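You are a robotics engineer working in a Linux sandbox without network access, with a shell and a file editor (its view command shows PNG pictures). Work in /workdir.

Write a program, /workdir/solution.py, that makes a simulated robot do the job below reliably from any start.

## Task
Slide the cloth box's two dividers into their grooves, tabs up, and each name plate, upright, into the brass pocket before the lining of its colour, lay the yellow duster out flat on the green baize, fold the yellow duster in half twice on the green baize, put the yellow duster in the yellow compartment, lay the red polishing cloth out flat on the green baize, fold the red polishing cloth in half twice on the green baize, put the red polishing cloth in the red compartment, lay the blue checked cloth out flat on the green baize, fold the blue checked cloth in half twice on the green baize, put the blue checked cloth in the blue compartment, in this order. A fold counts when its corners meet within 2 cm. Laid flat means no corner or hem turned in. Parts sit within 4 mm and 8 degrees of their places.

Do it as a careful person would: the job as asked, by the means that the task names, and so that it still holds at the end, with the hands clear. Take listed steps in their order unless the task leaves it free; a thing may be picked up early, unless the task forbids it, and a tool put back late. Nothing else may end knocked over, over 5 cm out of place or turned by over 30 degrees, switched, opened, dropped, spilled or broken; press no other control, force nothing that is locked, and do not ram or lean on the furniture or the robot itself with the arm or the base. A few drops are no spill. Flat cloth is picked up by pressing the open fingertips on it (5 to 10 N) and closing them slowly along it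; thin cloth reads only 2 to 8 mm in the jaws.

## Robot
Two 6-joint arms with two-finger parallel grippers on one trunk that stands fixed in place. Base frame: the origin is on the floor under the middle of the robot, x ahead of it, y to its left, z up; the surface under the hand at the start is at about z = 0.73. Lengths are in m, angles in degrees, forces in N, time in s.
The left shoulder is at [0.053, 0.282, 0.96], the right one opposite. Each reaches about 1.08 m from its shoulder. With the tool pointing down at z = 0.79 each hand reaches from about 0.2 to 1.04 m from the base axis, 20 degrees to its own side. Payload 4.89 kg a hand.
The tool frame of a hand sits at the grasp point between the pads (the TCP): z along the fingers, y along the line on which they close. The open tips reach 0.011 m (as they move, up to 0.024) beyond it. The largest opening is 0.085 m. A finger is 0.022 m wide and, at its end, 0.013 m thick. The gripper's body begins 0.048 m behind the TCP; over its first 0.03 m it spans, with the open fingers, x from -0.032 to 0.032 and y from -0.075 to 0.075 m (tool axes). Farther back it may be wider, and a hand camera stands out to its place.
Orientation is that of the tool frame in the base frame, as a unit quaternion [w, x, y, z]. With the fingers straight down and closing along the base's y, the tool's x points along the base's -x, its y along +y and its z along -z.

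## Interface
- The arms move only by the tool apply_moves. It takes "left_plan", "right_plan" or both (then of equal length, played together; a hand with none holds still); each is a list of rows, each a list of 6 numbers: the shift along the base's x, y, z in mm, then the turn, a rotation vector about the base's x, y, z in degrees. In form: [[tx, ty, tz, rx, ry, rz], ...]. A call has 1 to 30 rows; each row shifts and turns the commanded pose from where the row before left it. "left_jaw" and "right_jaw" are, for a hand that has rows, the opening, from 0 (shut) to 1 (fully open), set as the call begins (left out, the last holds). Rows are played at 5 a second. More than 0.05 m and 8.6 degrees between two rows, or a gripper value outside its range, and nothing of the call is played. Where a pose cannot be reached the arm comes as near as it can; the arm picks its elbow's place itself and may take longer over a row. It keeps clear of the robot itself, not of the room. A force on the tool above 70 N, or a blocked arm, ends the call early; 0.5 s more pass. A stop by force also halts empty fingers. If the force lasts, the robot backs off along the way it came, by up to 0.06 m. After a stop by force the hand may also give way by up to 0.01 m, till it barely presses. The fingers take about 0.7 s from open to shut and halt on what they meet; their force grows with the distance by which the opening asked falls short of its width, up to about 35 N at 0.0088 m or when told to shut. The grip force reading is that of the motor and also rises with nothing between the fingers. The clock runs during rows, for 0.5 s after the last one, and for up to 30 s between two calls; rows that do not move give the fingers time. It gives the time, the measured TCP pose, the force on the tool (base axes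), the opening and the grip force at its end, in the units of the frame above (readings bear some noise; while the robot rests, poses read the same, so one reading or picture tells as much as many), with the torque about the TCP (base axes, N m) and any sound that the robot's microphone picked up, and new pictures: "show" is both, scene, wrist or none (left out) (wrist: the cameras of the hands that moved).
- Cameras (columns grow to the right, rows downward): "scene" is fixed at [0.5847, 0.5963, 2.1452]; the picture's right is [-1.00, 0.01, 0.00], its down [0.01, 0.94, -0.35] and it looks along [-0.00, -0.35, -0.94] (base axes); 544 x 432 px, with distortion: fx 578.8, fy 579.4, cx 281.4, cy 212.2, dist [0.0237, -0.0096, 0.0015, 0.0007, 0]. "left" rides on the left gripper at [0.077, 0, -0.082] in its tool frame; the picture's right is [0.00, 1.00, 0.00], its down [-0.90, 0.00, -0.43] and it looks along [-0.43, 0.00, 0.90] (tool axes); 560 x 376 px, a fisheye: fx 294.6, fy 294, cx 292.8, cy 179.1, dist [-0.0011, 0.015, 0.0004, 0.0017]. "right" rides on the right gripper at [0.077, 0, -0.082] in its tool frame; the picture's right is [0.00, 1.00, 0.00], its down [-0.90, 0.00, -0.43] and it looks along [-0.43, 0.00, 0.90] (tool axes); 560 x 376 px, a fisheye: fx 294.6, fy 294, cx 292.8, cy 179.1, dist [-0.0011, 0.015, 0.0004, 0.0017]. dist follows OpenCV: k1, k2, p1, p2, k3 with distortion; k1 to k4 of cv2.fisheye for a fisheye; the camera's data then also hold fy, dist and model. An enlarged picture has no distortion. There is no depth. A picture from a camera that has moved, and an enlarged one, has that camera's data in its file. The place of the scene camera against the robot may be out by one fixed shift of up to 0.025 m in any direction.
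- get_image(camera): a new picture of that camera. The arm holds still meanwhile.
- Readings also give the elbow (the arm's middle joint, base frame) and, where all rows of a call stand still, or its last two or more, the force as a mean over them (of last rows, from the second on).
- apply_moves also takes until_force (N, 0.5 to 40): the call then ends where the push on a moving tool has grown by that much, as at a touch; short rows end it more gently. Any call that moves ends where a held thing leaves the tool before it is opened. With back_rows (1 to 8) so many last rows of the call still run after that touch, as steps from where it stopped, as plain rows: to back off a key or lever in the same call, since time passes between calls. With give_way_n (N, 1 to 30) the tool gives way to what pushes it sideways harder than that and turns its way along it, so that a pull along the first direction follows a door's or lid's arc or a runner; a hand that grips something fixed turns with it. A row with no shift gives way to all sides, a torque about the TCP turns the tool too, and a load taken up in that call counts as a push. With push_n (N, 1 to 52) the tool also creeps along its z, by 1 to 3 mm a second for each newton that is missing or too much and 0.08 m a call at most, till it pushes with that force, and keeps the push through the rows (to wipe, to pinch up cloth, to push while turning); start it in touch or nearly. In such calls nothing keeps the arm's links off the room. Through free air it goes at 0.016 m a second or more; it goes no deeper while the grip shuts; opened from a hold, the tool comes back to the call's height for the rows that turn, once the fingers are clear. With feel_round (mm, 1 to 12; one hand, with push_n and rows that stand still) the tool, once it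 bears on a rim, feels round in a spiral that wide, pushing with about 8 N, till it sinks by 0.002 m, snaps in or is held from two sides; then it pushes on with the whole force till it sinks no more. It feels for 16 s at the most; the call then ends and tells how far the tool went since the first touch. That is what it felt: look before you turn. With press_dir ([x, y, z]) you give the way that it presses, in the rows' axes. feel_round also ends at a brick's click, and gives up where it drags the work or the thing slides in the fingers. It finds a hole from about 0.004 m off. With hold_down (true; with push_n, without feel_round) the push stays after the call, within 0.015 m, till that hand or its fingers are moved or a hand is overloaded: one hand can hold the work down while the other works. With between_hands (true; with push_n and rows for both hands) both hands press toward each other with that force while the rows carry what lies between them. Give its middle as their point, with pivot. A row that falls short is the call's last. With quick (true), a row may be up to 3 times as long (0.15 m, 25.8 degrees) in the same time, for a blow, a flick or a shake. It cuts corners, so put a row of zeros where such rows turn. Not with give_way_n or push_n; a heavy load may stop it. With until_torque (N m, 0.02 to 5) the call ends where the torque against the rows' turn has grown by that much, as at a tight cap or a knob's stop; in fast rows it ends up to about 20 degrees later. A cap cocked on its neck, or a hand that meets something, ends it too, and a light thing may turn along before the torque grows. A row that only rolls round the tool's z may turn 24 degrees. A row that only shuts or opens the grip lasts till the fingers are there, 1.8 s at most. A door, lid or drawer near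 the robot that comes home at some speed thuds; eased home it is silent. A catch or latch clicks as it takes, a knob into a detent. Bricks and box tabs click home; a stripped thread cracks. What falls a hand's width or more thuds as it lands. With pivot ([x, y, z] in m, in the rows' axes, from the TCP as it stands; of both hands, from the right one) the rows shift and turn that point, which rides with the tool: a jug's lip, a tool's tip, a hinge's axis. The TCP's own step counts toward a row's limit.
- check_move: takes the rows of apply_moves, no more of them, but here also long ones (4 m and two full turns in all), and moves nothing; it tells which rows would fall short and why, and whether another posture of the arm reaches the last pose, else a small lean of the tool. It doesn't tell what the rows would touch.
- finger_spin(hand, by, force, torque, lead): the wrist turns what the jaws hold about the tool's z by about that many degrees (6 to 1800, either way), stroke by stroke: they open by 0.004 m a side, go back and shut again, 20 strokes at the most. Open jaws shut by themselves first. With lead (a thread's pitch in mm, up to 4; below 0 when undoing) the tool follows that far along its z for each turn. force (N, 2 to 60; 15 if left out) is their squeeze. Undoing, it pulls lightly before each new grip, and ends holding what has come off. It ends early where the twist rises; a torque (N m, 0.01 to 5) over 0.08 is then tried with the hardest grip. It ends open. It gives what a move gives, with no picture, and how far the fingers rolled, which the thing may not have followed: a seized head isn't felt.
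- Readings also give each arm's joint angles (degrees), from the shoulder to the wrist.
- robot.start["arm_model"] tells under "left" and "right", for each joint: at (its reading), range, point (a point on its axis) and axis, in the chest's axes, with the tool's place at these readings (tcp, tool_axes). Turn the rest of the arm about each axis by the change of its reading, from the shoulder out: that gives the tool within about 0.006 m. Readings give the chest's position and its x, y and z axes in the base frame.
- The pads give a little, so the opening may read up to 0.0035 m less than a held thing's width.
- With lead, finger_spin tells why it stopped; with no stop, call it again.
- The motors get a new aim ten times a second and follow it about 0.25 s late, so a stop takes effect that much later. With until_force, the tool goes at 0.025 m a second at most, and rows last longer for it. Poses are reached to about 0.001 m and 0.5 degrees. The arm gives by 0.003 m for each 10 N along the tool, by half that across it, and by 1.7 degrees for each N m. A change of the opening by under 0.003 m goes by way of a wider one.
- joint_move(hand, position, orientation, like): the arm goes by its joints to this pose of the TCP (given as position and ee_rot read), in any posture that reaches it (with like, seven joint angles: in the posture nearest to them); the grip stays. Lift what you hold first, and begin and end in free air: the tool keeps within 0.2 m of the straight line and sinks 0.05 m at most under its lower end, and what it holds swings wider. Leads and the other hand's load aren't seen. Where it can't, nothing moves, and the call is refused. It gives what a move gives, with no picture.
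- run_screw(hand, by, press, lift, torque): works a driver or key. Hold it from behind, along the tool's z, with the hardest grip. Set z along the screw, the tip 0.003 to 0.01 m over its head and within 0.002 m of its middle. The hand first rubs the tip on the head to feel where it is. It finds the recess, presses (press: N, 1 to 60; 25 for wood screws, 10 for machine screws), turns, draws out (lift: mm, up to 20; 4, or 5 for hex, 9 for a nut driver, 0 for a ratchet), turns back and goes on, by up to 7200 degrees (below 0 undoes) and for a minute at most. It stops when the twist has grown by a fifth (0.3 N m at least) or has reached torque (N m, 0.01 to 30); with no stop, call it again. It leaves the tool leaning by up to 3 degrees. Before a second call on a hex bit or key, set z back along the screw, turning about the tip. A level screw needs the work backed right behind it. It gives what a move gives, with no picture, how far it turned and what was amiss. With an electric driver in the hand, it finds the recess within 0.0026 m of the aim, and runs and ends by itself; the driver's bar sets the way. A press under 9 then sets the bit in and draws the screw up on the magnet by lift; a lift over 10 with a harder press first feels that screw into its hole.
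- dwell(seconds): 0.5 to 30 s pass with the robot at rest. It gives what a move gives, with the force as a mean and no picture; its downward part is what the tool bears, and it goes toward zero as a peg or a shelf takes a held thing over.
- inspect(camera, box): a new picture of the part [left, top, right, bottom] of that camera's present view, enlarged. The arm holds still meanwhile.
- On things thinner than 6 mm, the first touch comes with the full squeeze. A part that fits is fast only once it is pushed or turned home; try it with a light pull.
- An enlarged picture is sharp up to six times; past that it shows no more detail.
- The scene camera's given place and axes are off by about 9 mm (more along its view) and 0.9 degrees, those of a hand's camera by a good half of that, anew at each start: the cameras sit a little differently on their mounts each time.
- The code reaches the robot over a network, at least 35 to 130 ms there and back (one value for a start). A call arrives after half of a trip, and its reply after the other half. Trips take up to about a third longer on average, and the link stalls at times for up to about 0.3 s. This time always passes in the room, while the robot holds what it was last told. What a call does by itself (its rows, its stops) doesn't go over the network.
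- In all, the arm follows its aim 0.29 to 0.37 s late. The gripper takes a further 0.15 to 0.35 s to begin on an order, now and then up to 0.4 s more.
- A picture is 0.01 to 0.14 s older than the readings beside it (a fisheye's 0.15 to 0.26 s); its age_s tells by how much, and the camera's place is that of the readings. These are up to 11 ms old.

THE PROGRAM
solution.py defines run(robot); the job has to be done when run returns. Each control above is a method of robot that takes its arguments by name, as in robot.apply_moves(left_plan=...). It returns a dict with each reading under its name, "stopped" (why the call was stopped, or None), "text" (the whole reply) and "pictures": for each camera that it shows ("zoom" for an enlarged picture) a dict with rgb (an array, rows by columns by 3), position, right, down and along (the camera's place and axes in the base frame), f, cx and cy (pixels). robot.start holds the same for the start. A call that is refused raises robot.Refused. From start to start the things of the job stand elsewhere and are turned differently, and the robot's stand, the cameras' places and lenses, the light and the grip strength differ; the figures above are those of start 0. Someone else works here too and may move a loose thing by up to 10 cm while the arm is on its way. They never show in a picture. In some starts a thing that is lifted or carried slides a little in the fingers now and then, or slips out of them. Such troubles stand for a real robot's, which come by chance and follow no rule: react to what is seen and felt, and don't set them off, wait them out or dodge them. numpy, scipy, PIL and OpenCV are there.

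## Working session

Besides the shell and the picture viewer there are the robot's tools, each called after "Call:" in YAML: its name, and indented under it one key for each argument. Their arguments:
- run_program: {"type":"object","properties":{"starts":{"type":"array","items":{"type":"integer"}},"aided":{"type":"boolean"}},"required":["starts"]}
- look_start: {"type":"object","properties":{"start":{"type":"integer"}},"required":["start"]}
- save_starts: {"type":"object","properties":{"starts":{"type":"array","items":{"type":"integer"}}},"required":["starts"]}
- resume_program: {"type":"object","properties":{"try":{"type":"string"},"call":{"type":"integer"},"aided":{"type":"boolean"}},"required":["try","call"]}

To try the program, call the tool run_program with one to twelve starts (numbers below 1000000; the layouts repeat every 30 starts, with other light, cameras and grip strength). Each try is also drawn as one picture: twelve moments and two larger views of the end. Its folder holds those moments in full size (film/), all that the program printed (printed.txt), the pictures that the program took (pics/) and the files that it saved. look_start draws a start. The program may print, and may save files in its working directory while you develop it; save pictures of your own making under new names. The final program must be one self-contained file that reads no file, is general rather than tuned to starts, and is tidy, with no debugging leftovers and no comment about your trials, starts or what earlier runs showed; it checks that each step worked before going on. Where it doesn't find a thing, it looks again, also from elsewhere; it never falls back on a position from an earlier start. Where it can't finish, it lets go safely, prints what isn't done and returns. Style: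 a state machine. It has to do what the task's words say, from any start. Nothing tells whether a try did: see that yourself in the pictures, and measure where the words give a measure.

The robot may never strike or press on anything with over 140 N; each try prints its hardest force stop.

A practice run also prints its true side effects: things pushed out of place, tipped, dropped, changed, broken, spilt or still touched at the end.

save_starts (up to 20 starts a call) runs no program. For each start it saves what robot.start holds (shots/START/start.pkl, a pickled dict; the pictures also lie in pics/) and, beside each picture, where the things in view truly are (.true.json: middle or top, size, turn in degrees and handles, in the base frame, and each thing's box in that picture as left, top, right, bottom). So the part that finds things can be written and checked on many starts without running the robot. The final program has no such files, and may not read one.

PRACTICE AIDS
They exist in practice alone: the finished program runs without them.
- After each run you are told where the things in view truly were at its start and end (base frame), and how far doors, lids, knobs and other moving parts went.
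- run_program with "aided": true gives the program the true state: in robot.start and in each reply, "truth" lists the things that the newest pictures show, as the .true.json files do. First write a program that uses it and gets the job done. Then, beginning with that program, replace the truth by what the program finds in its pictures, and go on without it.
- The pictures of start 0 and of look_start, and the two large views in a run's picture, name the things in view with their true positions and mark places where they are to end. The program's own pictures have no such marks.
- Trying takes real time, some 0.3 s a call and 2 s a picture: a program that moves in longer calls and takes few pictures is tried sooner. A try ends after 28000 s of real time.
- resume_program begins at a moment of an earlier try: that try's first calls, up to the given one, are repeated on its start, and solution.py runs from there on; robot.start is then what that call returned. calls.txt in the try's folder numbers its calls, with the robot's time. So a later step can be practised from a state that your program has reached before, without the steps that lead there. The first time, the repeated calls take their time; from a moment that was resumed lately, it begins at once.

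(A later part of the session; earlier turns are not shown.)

View /workdir/v/a.png

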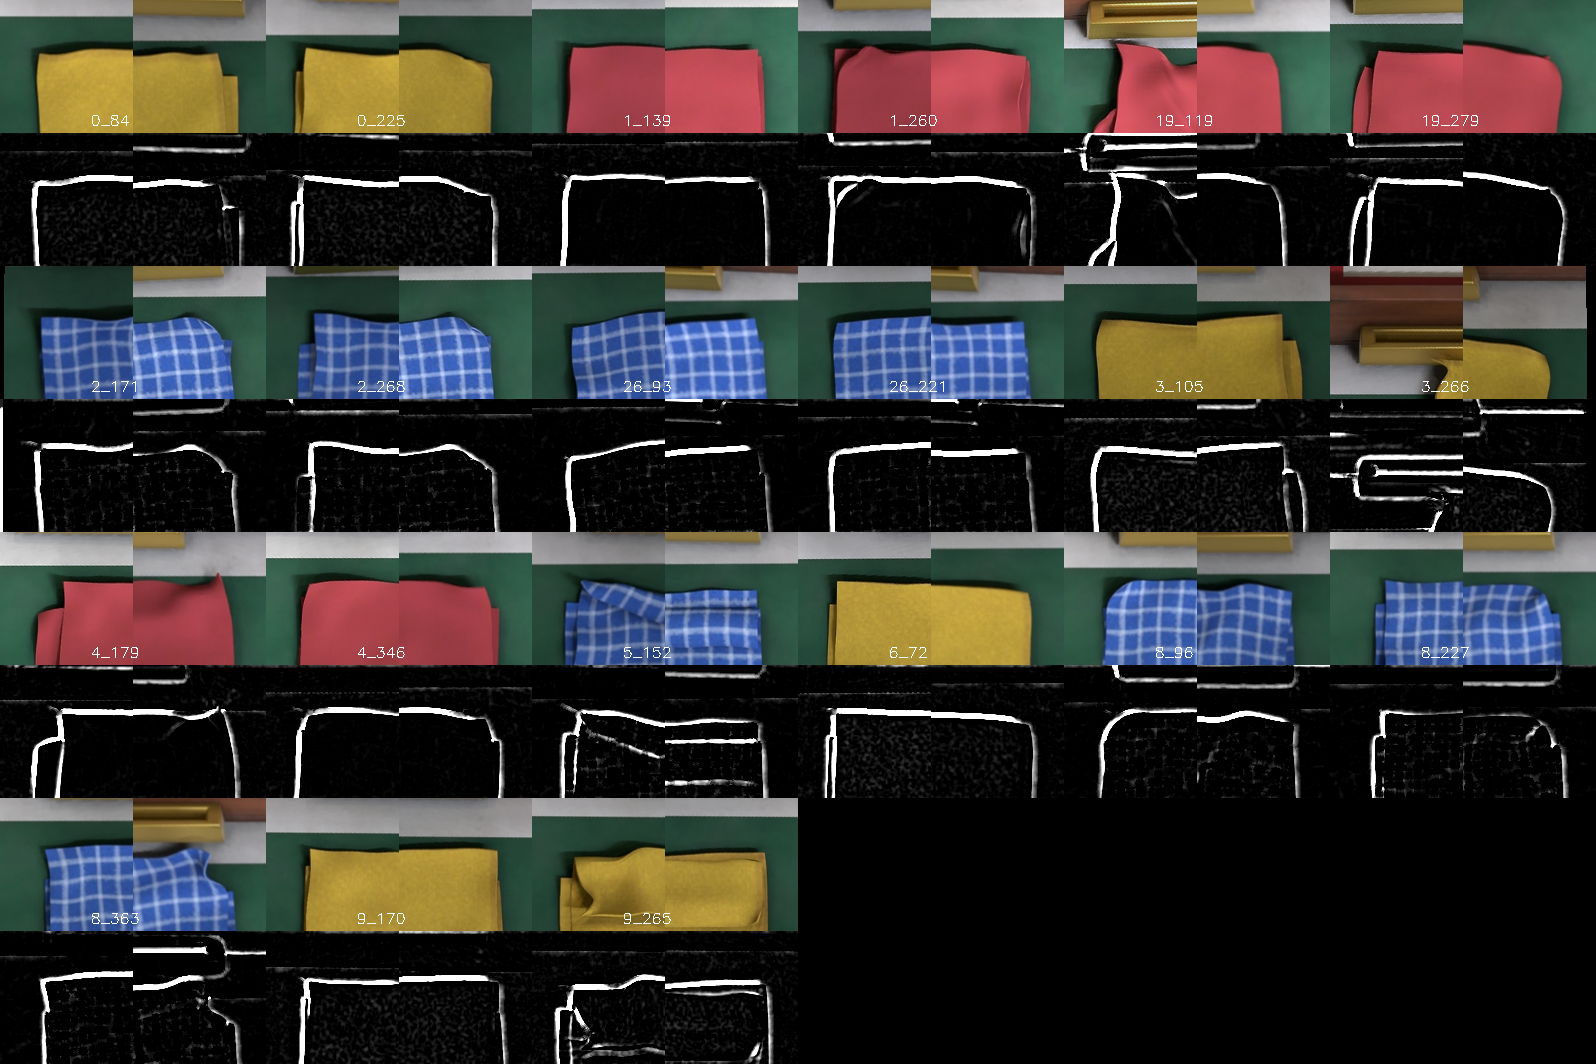

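```bash
cd /workdir; wc -l src/*.py exp/*.py dev/*.py; cat src/a_geometry.py
```

```text
   394 src/a_geometry.py
   299 src/b_robot.py
   194 src/c_table.py
   421 src/d_things.py
   103 src/e_outline.py
   223 src/f_pair.py
   204 src/g_cloth.py
   123 exp/cl.py
    61 exp/cm.py
    13 exp/common.py
     5 exp/e1.py
    46 exp/e10.py
    15 exp/e11.py
    52 exp/e12.py
    79 exp/e13.py
    80 exp/e14.py
   128 exp/e15.py
    72 exp/e16.py
    35 exp/e17.py
    34 exp/e18.py
    29 exp/e19.py
    16 exp/e2.py
    20 exp/e3.py
    17 exp/e4.py
    13 exp/e5.py
    13 exp/e6.py
    22 exp/e7.py
    35 exp/e8.py
    73 exp/e9.py
    87 dev/dbg.py
     6 dev/ed.py
    37 dev/fake.py
    12 dev/fl.py
    20 dev/lay.py
  1851 dev/lib.py
     8 dev/m3.py
    10 dev/mk_gains.py
     6 dev/ms.py
    13 dev/samples.py
    15 dev/t_arm.py
    11 dev/t_arm2.py
    21 dev/t_b.py
    15 dev/t_c.py
    26 dev/t_cal.py
    30 dev/t_cal2.py
    23 dev/t_cloth.py
    36 dev/t_col.py
    16 dev/t_fold.py
    16 dev/t_g.py
    22 dev/t_land.py
    22 dev/t_m2.py
    10 dev/t_m3.py
    27 dev/t_meas.py
    16 dev/t_o.py
    23 dev/t_oak.py
    22 dev/t_prof.py
    13 dev/t_r.py
     6 dev/vw.py
    13 dev/vz.py
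    13 dev/vz2.py
    67 dev/xl.py
  5332 total
from collections import namedtuple
from functools import lru_cache
from itertools import combinations, product, takewhile
from math import atan2, cos, degrees, hypot, radians, sin

import cv2
import numpy as np
from scipy.optimize import least_squares
from scipy.spatial.transform import Rotation

HANDS = ("left", "right")
OTHER = {"left": "right", "right": "left"}
SIDE = {"left": 1.0, "right": -1.0}
UP = np.array([0.0, 0.0, 1.0])
GAMMA = 2.2


class Trouble(Exception):
    """A step did not work and cannot go on as planned."""


# ---------------------------------------------------------------- geometry

def unit(v):
    return np.asarray(v, float) / max(hypot(*v), 1e-12)


def cross(a, b):
    return np.array([a[1] * b[2] - a[2] * b[1], a[2] * b[0] - a[0] * b[2], a[0] * b[1] - a[1] * b[0]])


def at(xy, z):
    return np.array([xy[0], xy[1], z], float)


def heading(v):
    return degrees(atan2(v[1], v[0]))


def toward(angle):
    return np.array([cos(radians(angle)), sin(radians(angle))])


def wrap(angle, period=360.0):
    return (angle + period / 2) % period - period / 2


def across(v):
    return np.array([-v[1], v[0]])


def turn(vector):
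    """The matrix of a rotation vector in degrees."""
    return cv2.Rodrigues(np.radians(np.asarray(vector, float)))[0]


def turn_between(a, b):
    """The rotation vector, in degrees about the base axes, that takes a to b."""
    return np.degrees(cv2.Rodrigues(b @ a.T)[0][:, 0])


def pointing(yaw=0.0, lean=0.0, azimuth=0.0):
    """Tool axes: fingers down, turned by yaw, then leaned so that they point toward azimuth."""
    axis = -across(toward(azimuth))
    return turn(at(axis, 0) * lean) @ turn(UP * yaw) @ np.diag([-1.0, 1.0, -1.0])


class Pose:
    """A rigid placement: axes as the columns of r, origin p."""

    def __init__(self, p, r=None):
        self.p = np.array(p, float)
        self.r = np.eye(3) if r is None else np.array(r, float)

    @staticmethod
    def flat(x, y, z, yaw):
        return Pose([x, y, z], turn(UP * yaw))

    def __call__(self, points):
        return np.asarray(points, float) @ self.r.T + self.p

    def __mul__(self, other):
        return Pose(self(other.p), self.r @ other.r)

    def inverse(self):
        return Pose(-self.r.T @ self.p, self.r.T)

    def shifted(self, by):
        return Pose(self.p + np.asarray(by, float), self.r)

    def nudged(self, six):
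        """Shifted (mm) and turned (degrees) along and about its own axes."""
        return self * Pose(np.asarray(six[:3]) / 1000, turn(six[3:]))

    @property
    def yaw(self):
        return heading(self.r[:, 0])


def rectangle(half_x, half_y, z=0.0, middle=(0.0, 0.0)):
    """Corners, counter-clockwise."""
    return np.array([[middle[0] + a * half_x, middle[1] + b * half_y, z]
                     for a, b in ((1, 1), (-1, 1), (-1, -1), (1, -1))])


def sides(corners):
    return [(corners[k], corners[(k + 1) % len(corners)]) for k in range(len(corners))]


# ---------------------------------------------------------------- pictures

def sample(image, pixels):
    """Bilinear samples of an image at an array of (column, row) positions."""
    shape = pixels.shape[:-1]
    flat = np.ascontiguousarray(pixels, np.float32).reshape(-1, 2)
    count = len(flat)
    flat = np.vstack([flat, np.zeros((-count % 1024, 2), np.float32)]).reshape(-1, 1024, 2)
    out = cv2.remap(image, flat, None, cv2.INTER_LINEAR, borderMode=cv2.BORDER_CONSTANT)
    return out.reshape((-1,) + image.shape[2:])[:count].reshape(shape + image.shape[2:])


def balanced(rgb, gain):
    """A picture with its colours scaled by gain; what is burnt out stays white."""
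    glare = np.clip((rgb.min(axis=-1, keepdims=True) - 215.0) / 35, 0, 1)
    return (rgb * (gain + glare * (1 - gain))).astype(np.float32)


class View:
    """A picture with its camera.

    mount corrects the camera's given place and gain its colours; grip is the pose and the
    opening of the hand that carries it.
    """

    def __init__(self, camera, picture, mount=np.zeros(6), gain=1.0, grip=None):
        self.camera, self.grip = camera, grip
        self.rgb = balanced(picture["rgb"], gain)
        self.size = np.array(self.rgb.shape[1::-1])
        axes = np.column_stack([picture["right"], picture["down"], picture["along"]])
        self.given = Pose(picture["position"], Rotation.from_matrix(axes).as_matrix())
        self.focal = np.array([picture["f"], picture.get("fy", picture["f"])])
        self.centre = np.array([picture["cx"], picture["cy"]]) - 0.5
        self.model = picture.get("model")
        self.dist = picture.get("dist")
        self.pose = self.given.nudged(mount)
        self.grain = max(1.0, self.focal[0] / 600)

    def project(self, points, pose=None):
        c = (pose or self.pose).inverse()(points)
        if self.model == "fisheye":
            r = np.maximum(np.hypot(c[..., 0], c[..., 1]), 1e-9)
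            angle = np.arctan2(r, c[..., 2])
            xy = c[..., :2] * (self._bent(np.minimum(angle, 1.5)) / r)[..., None]
        else:
            xy = c[..., :2] / np.maximum(c[..., 2:], 1e-3)
            if self.model:
                xy = self._distorted(np.clip(xy, -1.5, 1.5))
        return xy * self.focal + self.centre

    def _bent(self, angle):
        return angle * (1 + sum(k * angle ** (2 * n + 2) for n, k in enumerate(self.dist)))

    def _distorted(self, xy):
        k1, k2, p1, p2, k3 = self.dist
        x, y = xy[..., 0], xy[..., 1]
        s = x * x + y * y
        g = 1 + s * (k1 + s * (k2 + s * k3))
        return np.stack([x * g + 2 * p1 * x * y + p2 * (s + 2 * x * x),
                         y * g + p1 * (s + 2 * y * y) + 2 * p2 * x * y], -1)

    def rays(self, pixels):
        seen = (np.asarray(pixels, float) - self.centre) / self.focal
        if self.model == "fisheye":
            r = np.maximum(np.linalg.norm(seen, axis=-1, keepdims=True), 1e-9)
            angle = r.copy()
            for _ in range(6):
                angle -= (self._bent(angle) - r) * angle / self._bent(angle)
            d = np.concatenate([seen / r * np.sin(angle), np.cos(angle)], -1)
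        else:
            xy = seen.copy()
            for _ in range(6 if self.model else 0):
                xy -= self._distorted(xy) - seen
            d = np.concatenate([xy, np.ones_like(xy[..., :1])], -1)
            d /= np.linalg.norm(d, axis=-1, keepdims=True)
        return d @ self.pose.r.T

    def on_level(self, pixels, z):
        """Where the pixels' rays meet the level plane at z."""
        d = self.rays(pixels)
        return self.pose.p + d * ((z - self.pose.p[2]) / np.minimum(d[..., 2:], -1e-6))

    def shows(self, pixels, margin=1.0):
        return np.all((pixels >= margin) & (pixels <= self.size - 1 - margin), axis=-1)

    def sees(self, points):
        """Which points are in the picture and not behind the hand's own fingers."""
        shown = self.shows(self.project(points), 2)
        if self.grip is None:
            return shown
        pose, opening = self.grip
        eye = pose.inverse()(self.pose.p)
        way = pose.inverse()(points) - eye
        front, back = (eye + way * (x - eye[0]) / np.minimum(way[..., :1], -1e-6) for x in (0.02, -0.014))
        between_pads = np.abs(back[..., 1]) < opening / 2 - 0.005
        beside = np.abs(front[..., 1]) > opening / 2 + np.where(front[..., 2] > -0.008, 0.02, 0.036)
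        return shown & ((between_pads | beside) & (front[..., 2] > -0.03) | (front[..., 2] > tip_reach(opening) - 0.002))

    def colours(self, points):
        """The colours seen at points of the room; black where they are out of the picture."""
        pixels = self.project(points)
        return sample(self.rgb, pixels) * self.shows(pixels)[..., None]


class Plan:
    """A grid of square cells on a level plane; rows run along x and columns along y."""

    def __init__(self, low, high, z, cell):
        self.low, self.cell = np.array(low, float), cell
        self.shape = tuple(np.round((np.array(high) - self.low) / cell).astype(int))
        rows, columns = np.indices(self.shape)
        self.points = np.dstack([self.low[0] + rows * cell, self.low[1] + columns * cell,
                                 np.full(self.shape, float(z))])

    def place(self, pixels):
        return self.low + np.asarray(pixels, float)[..., ::-1] * self.cell

    def pixel(self, points):
        return ((np.asarray(points, float)[..., :2] - self.low) / self.cell)[..., ::-1]

    def region(self, polygon):
        mask = np.zeros(self.shape, np.uint8)
        cv2.fillPoly(mask, [np.round(self.pixel(polygon) * 16).astype(np.int32)], 1, shift=4)
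        return mask > 0


def hue_saturation_value(rgb):
    hsv = cv2.cvtColor(np.ascontiguousarray(rgb, np.float32).reshape(-1, 1, 3) / 255, cv2.COLOR_RGB2HSV)
    return [hsv[..., k].reshape(rgb.shape[:-1]) for k in range(3)]


# Middle of the hue, its spread, and the least saturation.
HUES = {"green": (143, 38, 0.26), "yellow": (45, 12, 0.58), "red": (356, 11, 0.50),
        "blue": (221, 22, 0.22), "oak": (34, 10, 0.24), "mahogany": (14, 11, 0.22)}


def coloured(rgb, colour):
    """Which of the samples have the named colour; "pale" is the table top or a label."""
    hue, saturation, value = hue_saturation_value(rgb)
    if colour == "pale":
        return (saturation < 0.33) & (value > 0.27)
    middle, spread, least = HUES[colour]
    return (np.abs(wrap(hue - middle)) < spread) & (saturation > least) & (value > 0.08)


def biggest_patch(mask):
    count, labels, stats, _ = cv2.connectedComponentsWithStats(mask.astype(np.uint8))
    if count < 2:
        return np.zeros(mask.shape, bool)
    return labels == 1 + np.argmax(stats[1:, cv2.CC_STAT_AREA])


def morph(mask, how, size):
    disc = cv2.getStructuringElement(cv2.MORPH_ELLIPSE, (size, size))
    return cv2.morphologyEx(mask.astype(np.uint8), how, disc) > 0


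Edge = namedtuple("Edge", "a b test hull", defaults=[None])
Fit = namedtuple("Fit", "numbers place found expected")


def between(left, right):
    """An edge test for two named colours."""
    return lambda a, b: coloured(a, left) & coloured(b, right)


def silhouette(half_x, half_y, low, high, test):
    """The edges that can bound the picture of a cuboid; test takes the colours inside and outside of it."""
    foot, top = (rectangle(half_x, half_y, z) for z in (low, high))
    return [Edge(*ends, test, np.vstack([foot, top]))
            for pair in sides(foot) + sides(top) + list(zip(foot, top)) for ends in (pair, pair[::-1])]


def trace_edge(view, a, b, reach, test, spacing=4.0):
    """Find the edge that is expected from a to b, at most reach pixels to either side.

    test(colours on the left, colours on the right) tells where a step is of the right
    kind, left and right as seen in the picture when going from a to b. Gives a row (share
    along the edge, pixel, normal) for each find, and the number of places that were in view.
    """
    coarse = view.project(a + np.linspace(0, 1, 9)[:, None] * (b - a))
    count = int(np.clip(np.linalg.norm(np.diff(coarse, axis=0), axis=1).sum() / spacing, 3, 80))
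    share = (np.arange(count) + 0.5) / count
    points = a + share[:, None] * (b - a)
    pixels = view.project(points)
    along = view.project(points + 1e-3 * (b - a)) - pixels
    along /= np.maximum(np.linalg.norm(along, axis=1, keepdims=True), 1e-9)
    normal = np.column_stack([-along[:, 1], along[:, 0]])
    offsets = np.arange(-np.ceil(reach) - 3.5, np.ceil(reach) + 3.6, 0.5)
    lines = pixels[:, None] + offsets[:, None] * normal[:, None]
    profile = sum(sample(view.rgb, lines + k * along[:, None]) for k in (-1.0, 0.0, 1.0)) / 3
    inner = np.arange(7, len(offsets) - 7)
    before, after = profile[:, inner - 6], profile[:, inner + 6]
    step = np.linalg.norm(profile[:, inner + 2] - profile[:, inner - 2], axis=-1)
    fitting = test(before, after) & view.shows(lines[:, inner - 7], 2) & view.shows(lines[:, inner + 7], 2)
    best = np.argmax(step * fitting, axis=1)
    k = np.arange(count)
    in_view = view.sees(points)
    good = fitting[k, best] & (step[k, best] > 10) & in_view
    left, right = before[k, best] ** GAMMA, after[k, best] ** GAMMA
    window = profile[k[:, None], inner[best][:, None] + np.arange(-5, 6)] ** GAMMA
    blend = np.einsum("nkc,nc->nk", window - left[:, None], right - left)
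    blend /= np.maximum(np.sum((right - left) ** 2, axis=1), 1.0)[:, None]
    where = offsets[inner[best]] + 0.5 * (5.5 - np.clip(blend, 0, 1).sum(axis=1))
    return np.column_stack([share, pixels + where[:, None] * normal, normal])[good], in_view.sum()


def trace_edges(view, edges, place, reach):
    """Trace the edges of a thing at a place, reach metres to either side; each row begins with its edge's index."""
    finds, expected = [np.zeros((0, 6))], np.zeros(len(edges))
    eye = place.inverse()(view.pose.p)
    for index, (a, b, test, hull) in enumerate(edges):
        if hull is None or np.max((hull - eye) @ cross(a - eye, b - eye)) < 1e-12:
            width = reach * view.focal[0] / np.linalg.norm((a + b) / 2 - eye)
            rows, expected[index] = trace_edge(view, place(a), place(b), max(width, 1.5), test)
            finds.append(np.column_stack([np.full(len(rows), index), rows]))
    return np.vstack(finds), expected


def fit_edges(views, edges, place, sigma, reaches, camera=lambda numbers, view: view.pose):
    """Fit numbers so that a thing's edges lie on those in the pictures.

    place(numbers) is the thing's pose and camera(numbers, view) that of a view; the numbers
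    begin at zero and may stray by about sigma; reaches are the search widths of the passes.
    """
    sigma = np.array(sigma, float)
    scaled = np.zeros(len(sigma))
    ends = np.array([edge[:2] for edge in edges])

    def misses(trial, finds):
        out = []
        for view, rows in zip(views, finds):
            a, b = ends[rows[:, 0].astype(int)].transpose(1, 0, 2)
            seen = view.project(place(trial * sigma)(a + rows[:, 1:2] * (b - a)), camera(trial * sigma, view))
            out.append(np.sum((seen - rows[:, 2:4]) * rows[:, 4:6], axis=1) / view.grain)
        return np.concatenate(out + [0.4 * trial])

    for reach in reaches:
        finds, expected = zip(*(trace_edges(view, edges, place(scaled * sigma), reach) for view in views))
        for loss, scale in (("soft_l1", 0.4), ("cauchy", 0.6)):
            scaled = least_squares(misses, scaled, loss=loss, f_scale=scale, max_nfev=20, args=(finds,)).x
        for view in views:
            view.pose = camera(scaled * sigma, view)
    indices = np.vstack(finds)[:, 0].astype(int)
    found = np.bincount(indices, np.abs(misses(scaled, finds)[:len(indices)]) < 1.0, len(edges))
    dbg_fit(views, edges, place(scaled * sigma), finds)  #DBG
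    return Fit(scaled * sigma, place(scaled * sigma), found, sum(expected))


def agreement(views, marks, place):
    """How well the views show a thing at a place; its marks are pairs of a colour test and points in its own frame."""
    def share(test, points):
        passed = np.concatenate([test(view.colours(points))[view.sees(points)] for view in views])
        return passed.sum() / max(len(passed), 1)

    return np.mean([share(test, place(points)) for test, points in marks])


def search(views, marks, low, high, level, free):
    """The upright place between low and high where a thing's marks agree best with the views, and how well.

    Each mark's points are of one height; free(plan) tells where the thing's middle may be.
    """
    cell = 0.004
    radius = int(max(np.abs(points[:, :2]).sum(1).max() for _, points in marks) / cell) + 1
    maps = []
    for test, points in marks:
        plan = Plan(np.array(low) - radius * cell, np.array(high) + radius * cell, level + points[0, 2], cell)
        seen = [view.sees(plan.points) for view in views]
        agreed = sum(test(view.colours(plan.points)) & mask for view, mask in zip(views, seen))
        maps.append((agreed / np.maximum(sum(seen), 1)).astype(np.float32))
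    allowed = free(plan)[radius:-radius, radius:-radius]
    rows, columns = allowed.shape

    def best_at(yaw):
        total = np.zeros((rows, columns), np.float32)
        for (_, points), share in zip(marks, maps):
            for row, column in np.round(Pose.flat(0, 0, 0, yaw)(points)[:, :2] / cell).astype(int) + radius:
                total += share[row:row + rows, column:column + columns] / len(points)
        _, score, _, pixel = cv2.minMaxLoc(cv2.blur(total, (2, 2), anchor=(0, 0)) * allowed)
        return score / len(marks), yaw, plan.place(np.array(pixel) + radius + 0.5)

    _, yaw, _ = max((best_at(yaw) for yaw in range(0, 360, 4)), key=lambda entry: entry[0])
    score, yaw, middle = max((best_at(yaw + more) for more in range(-3, 4)), key=lambda entry: entry[0])
    return Pose.flat(*middle, level, yaw), score
```

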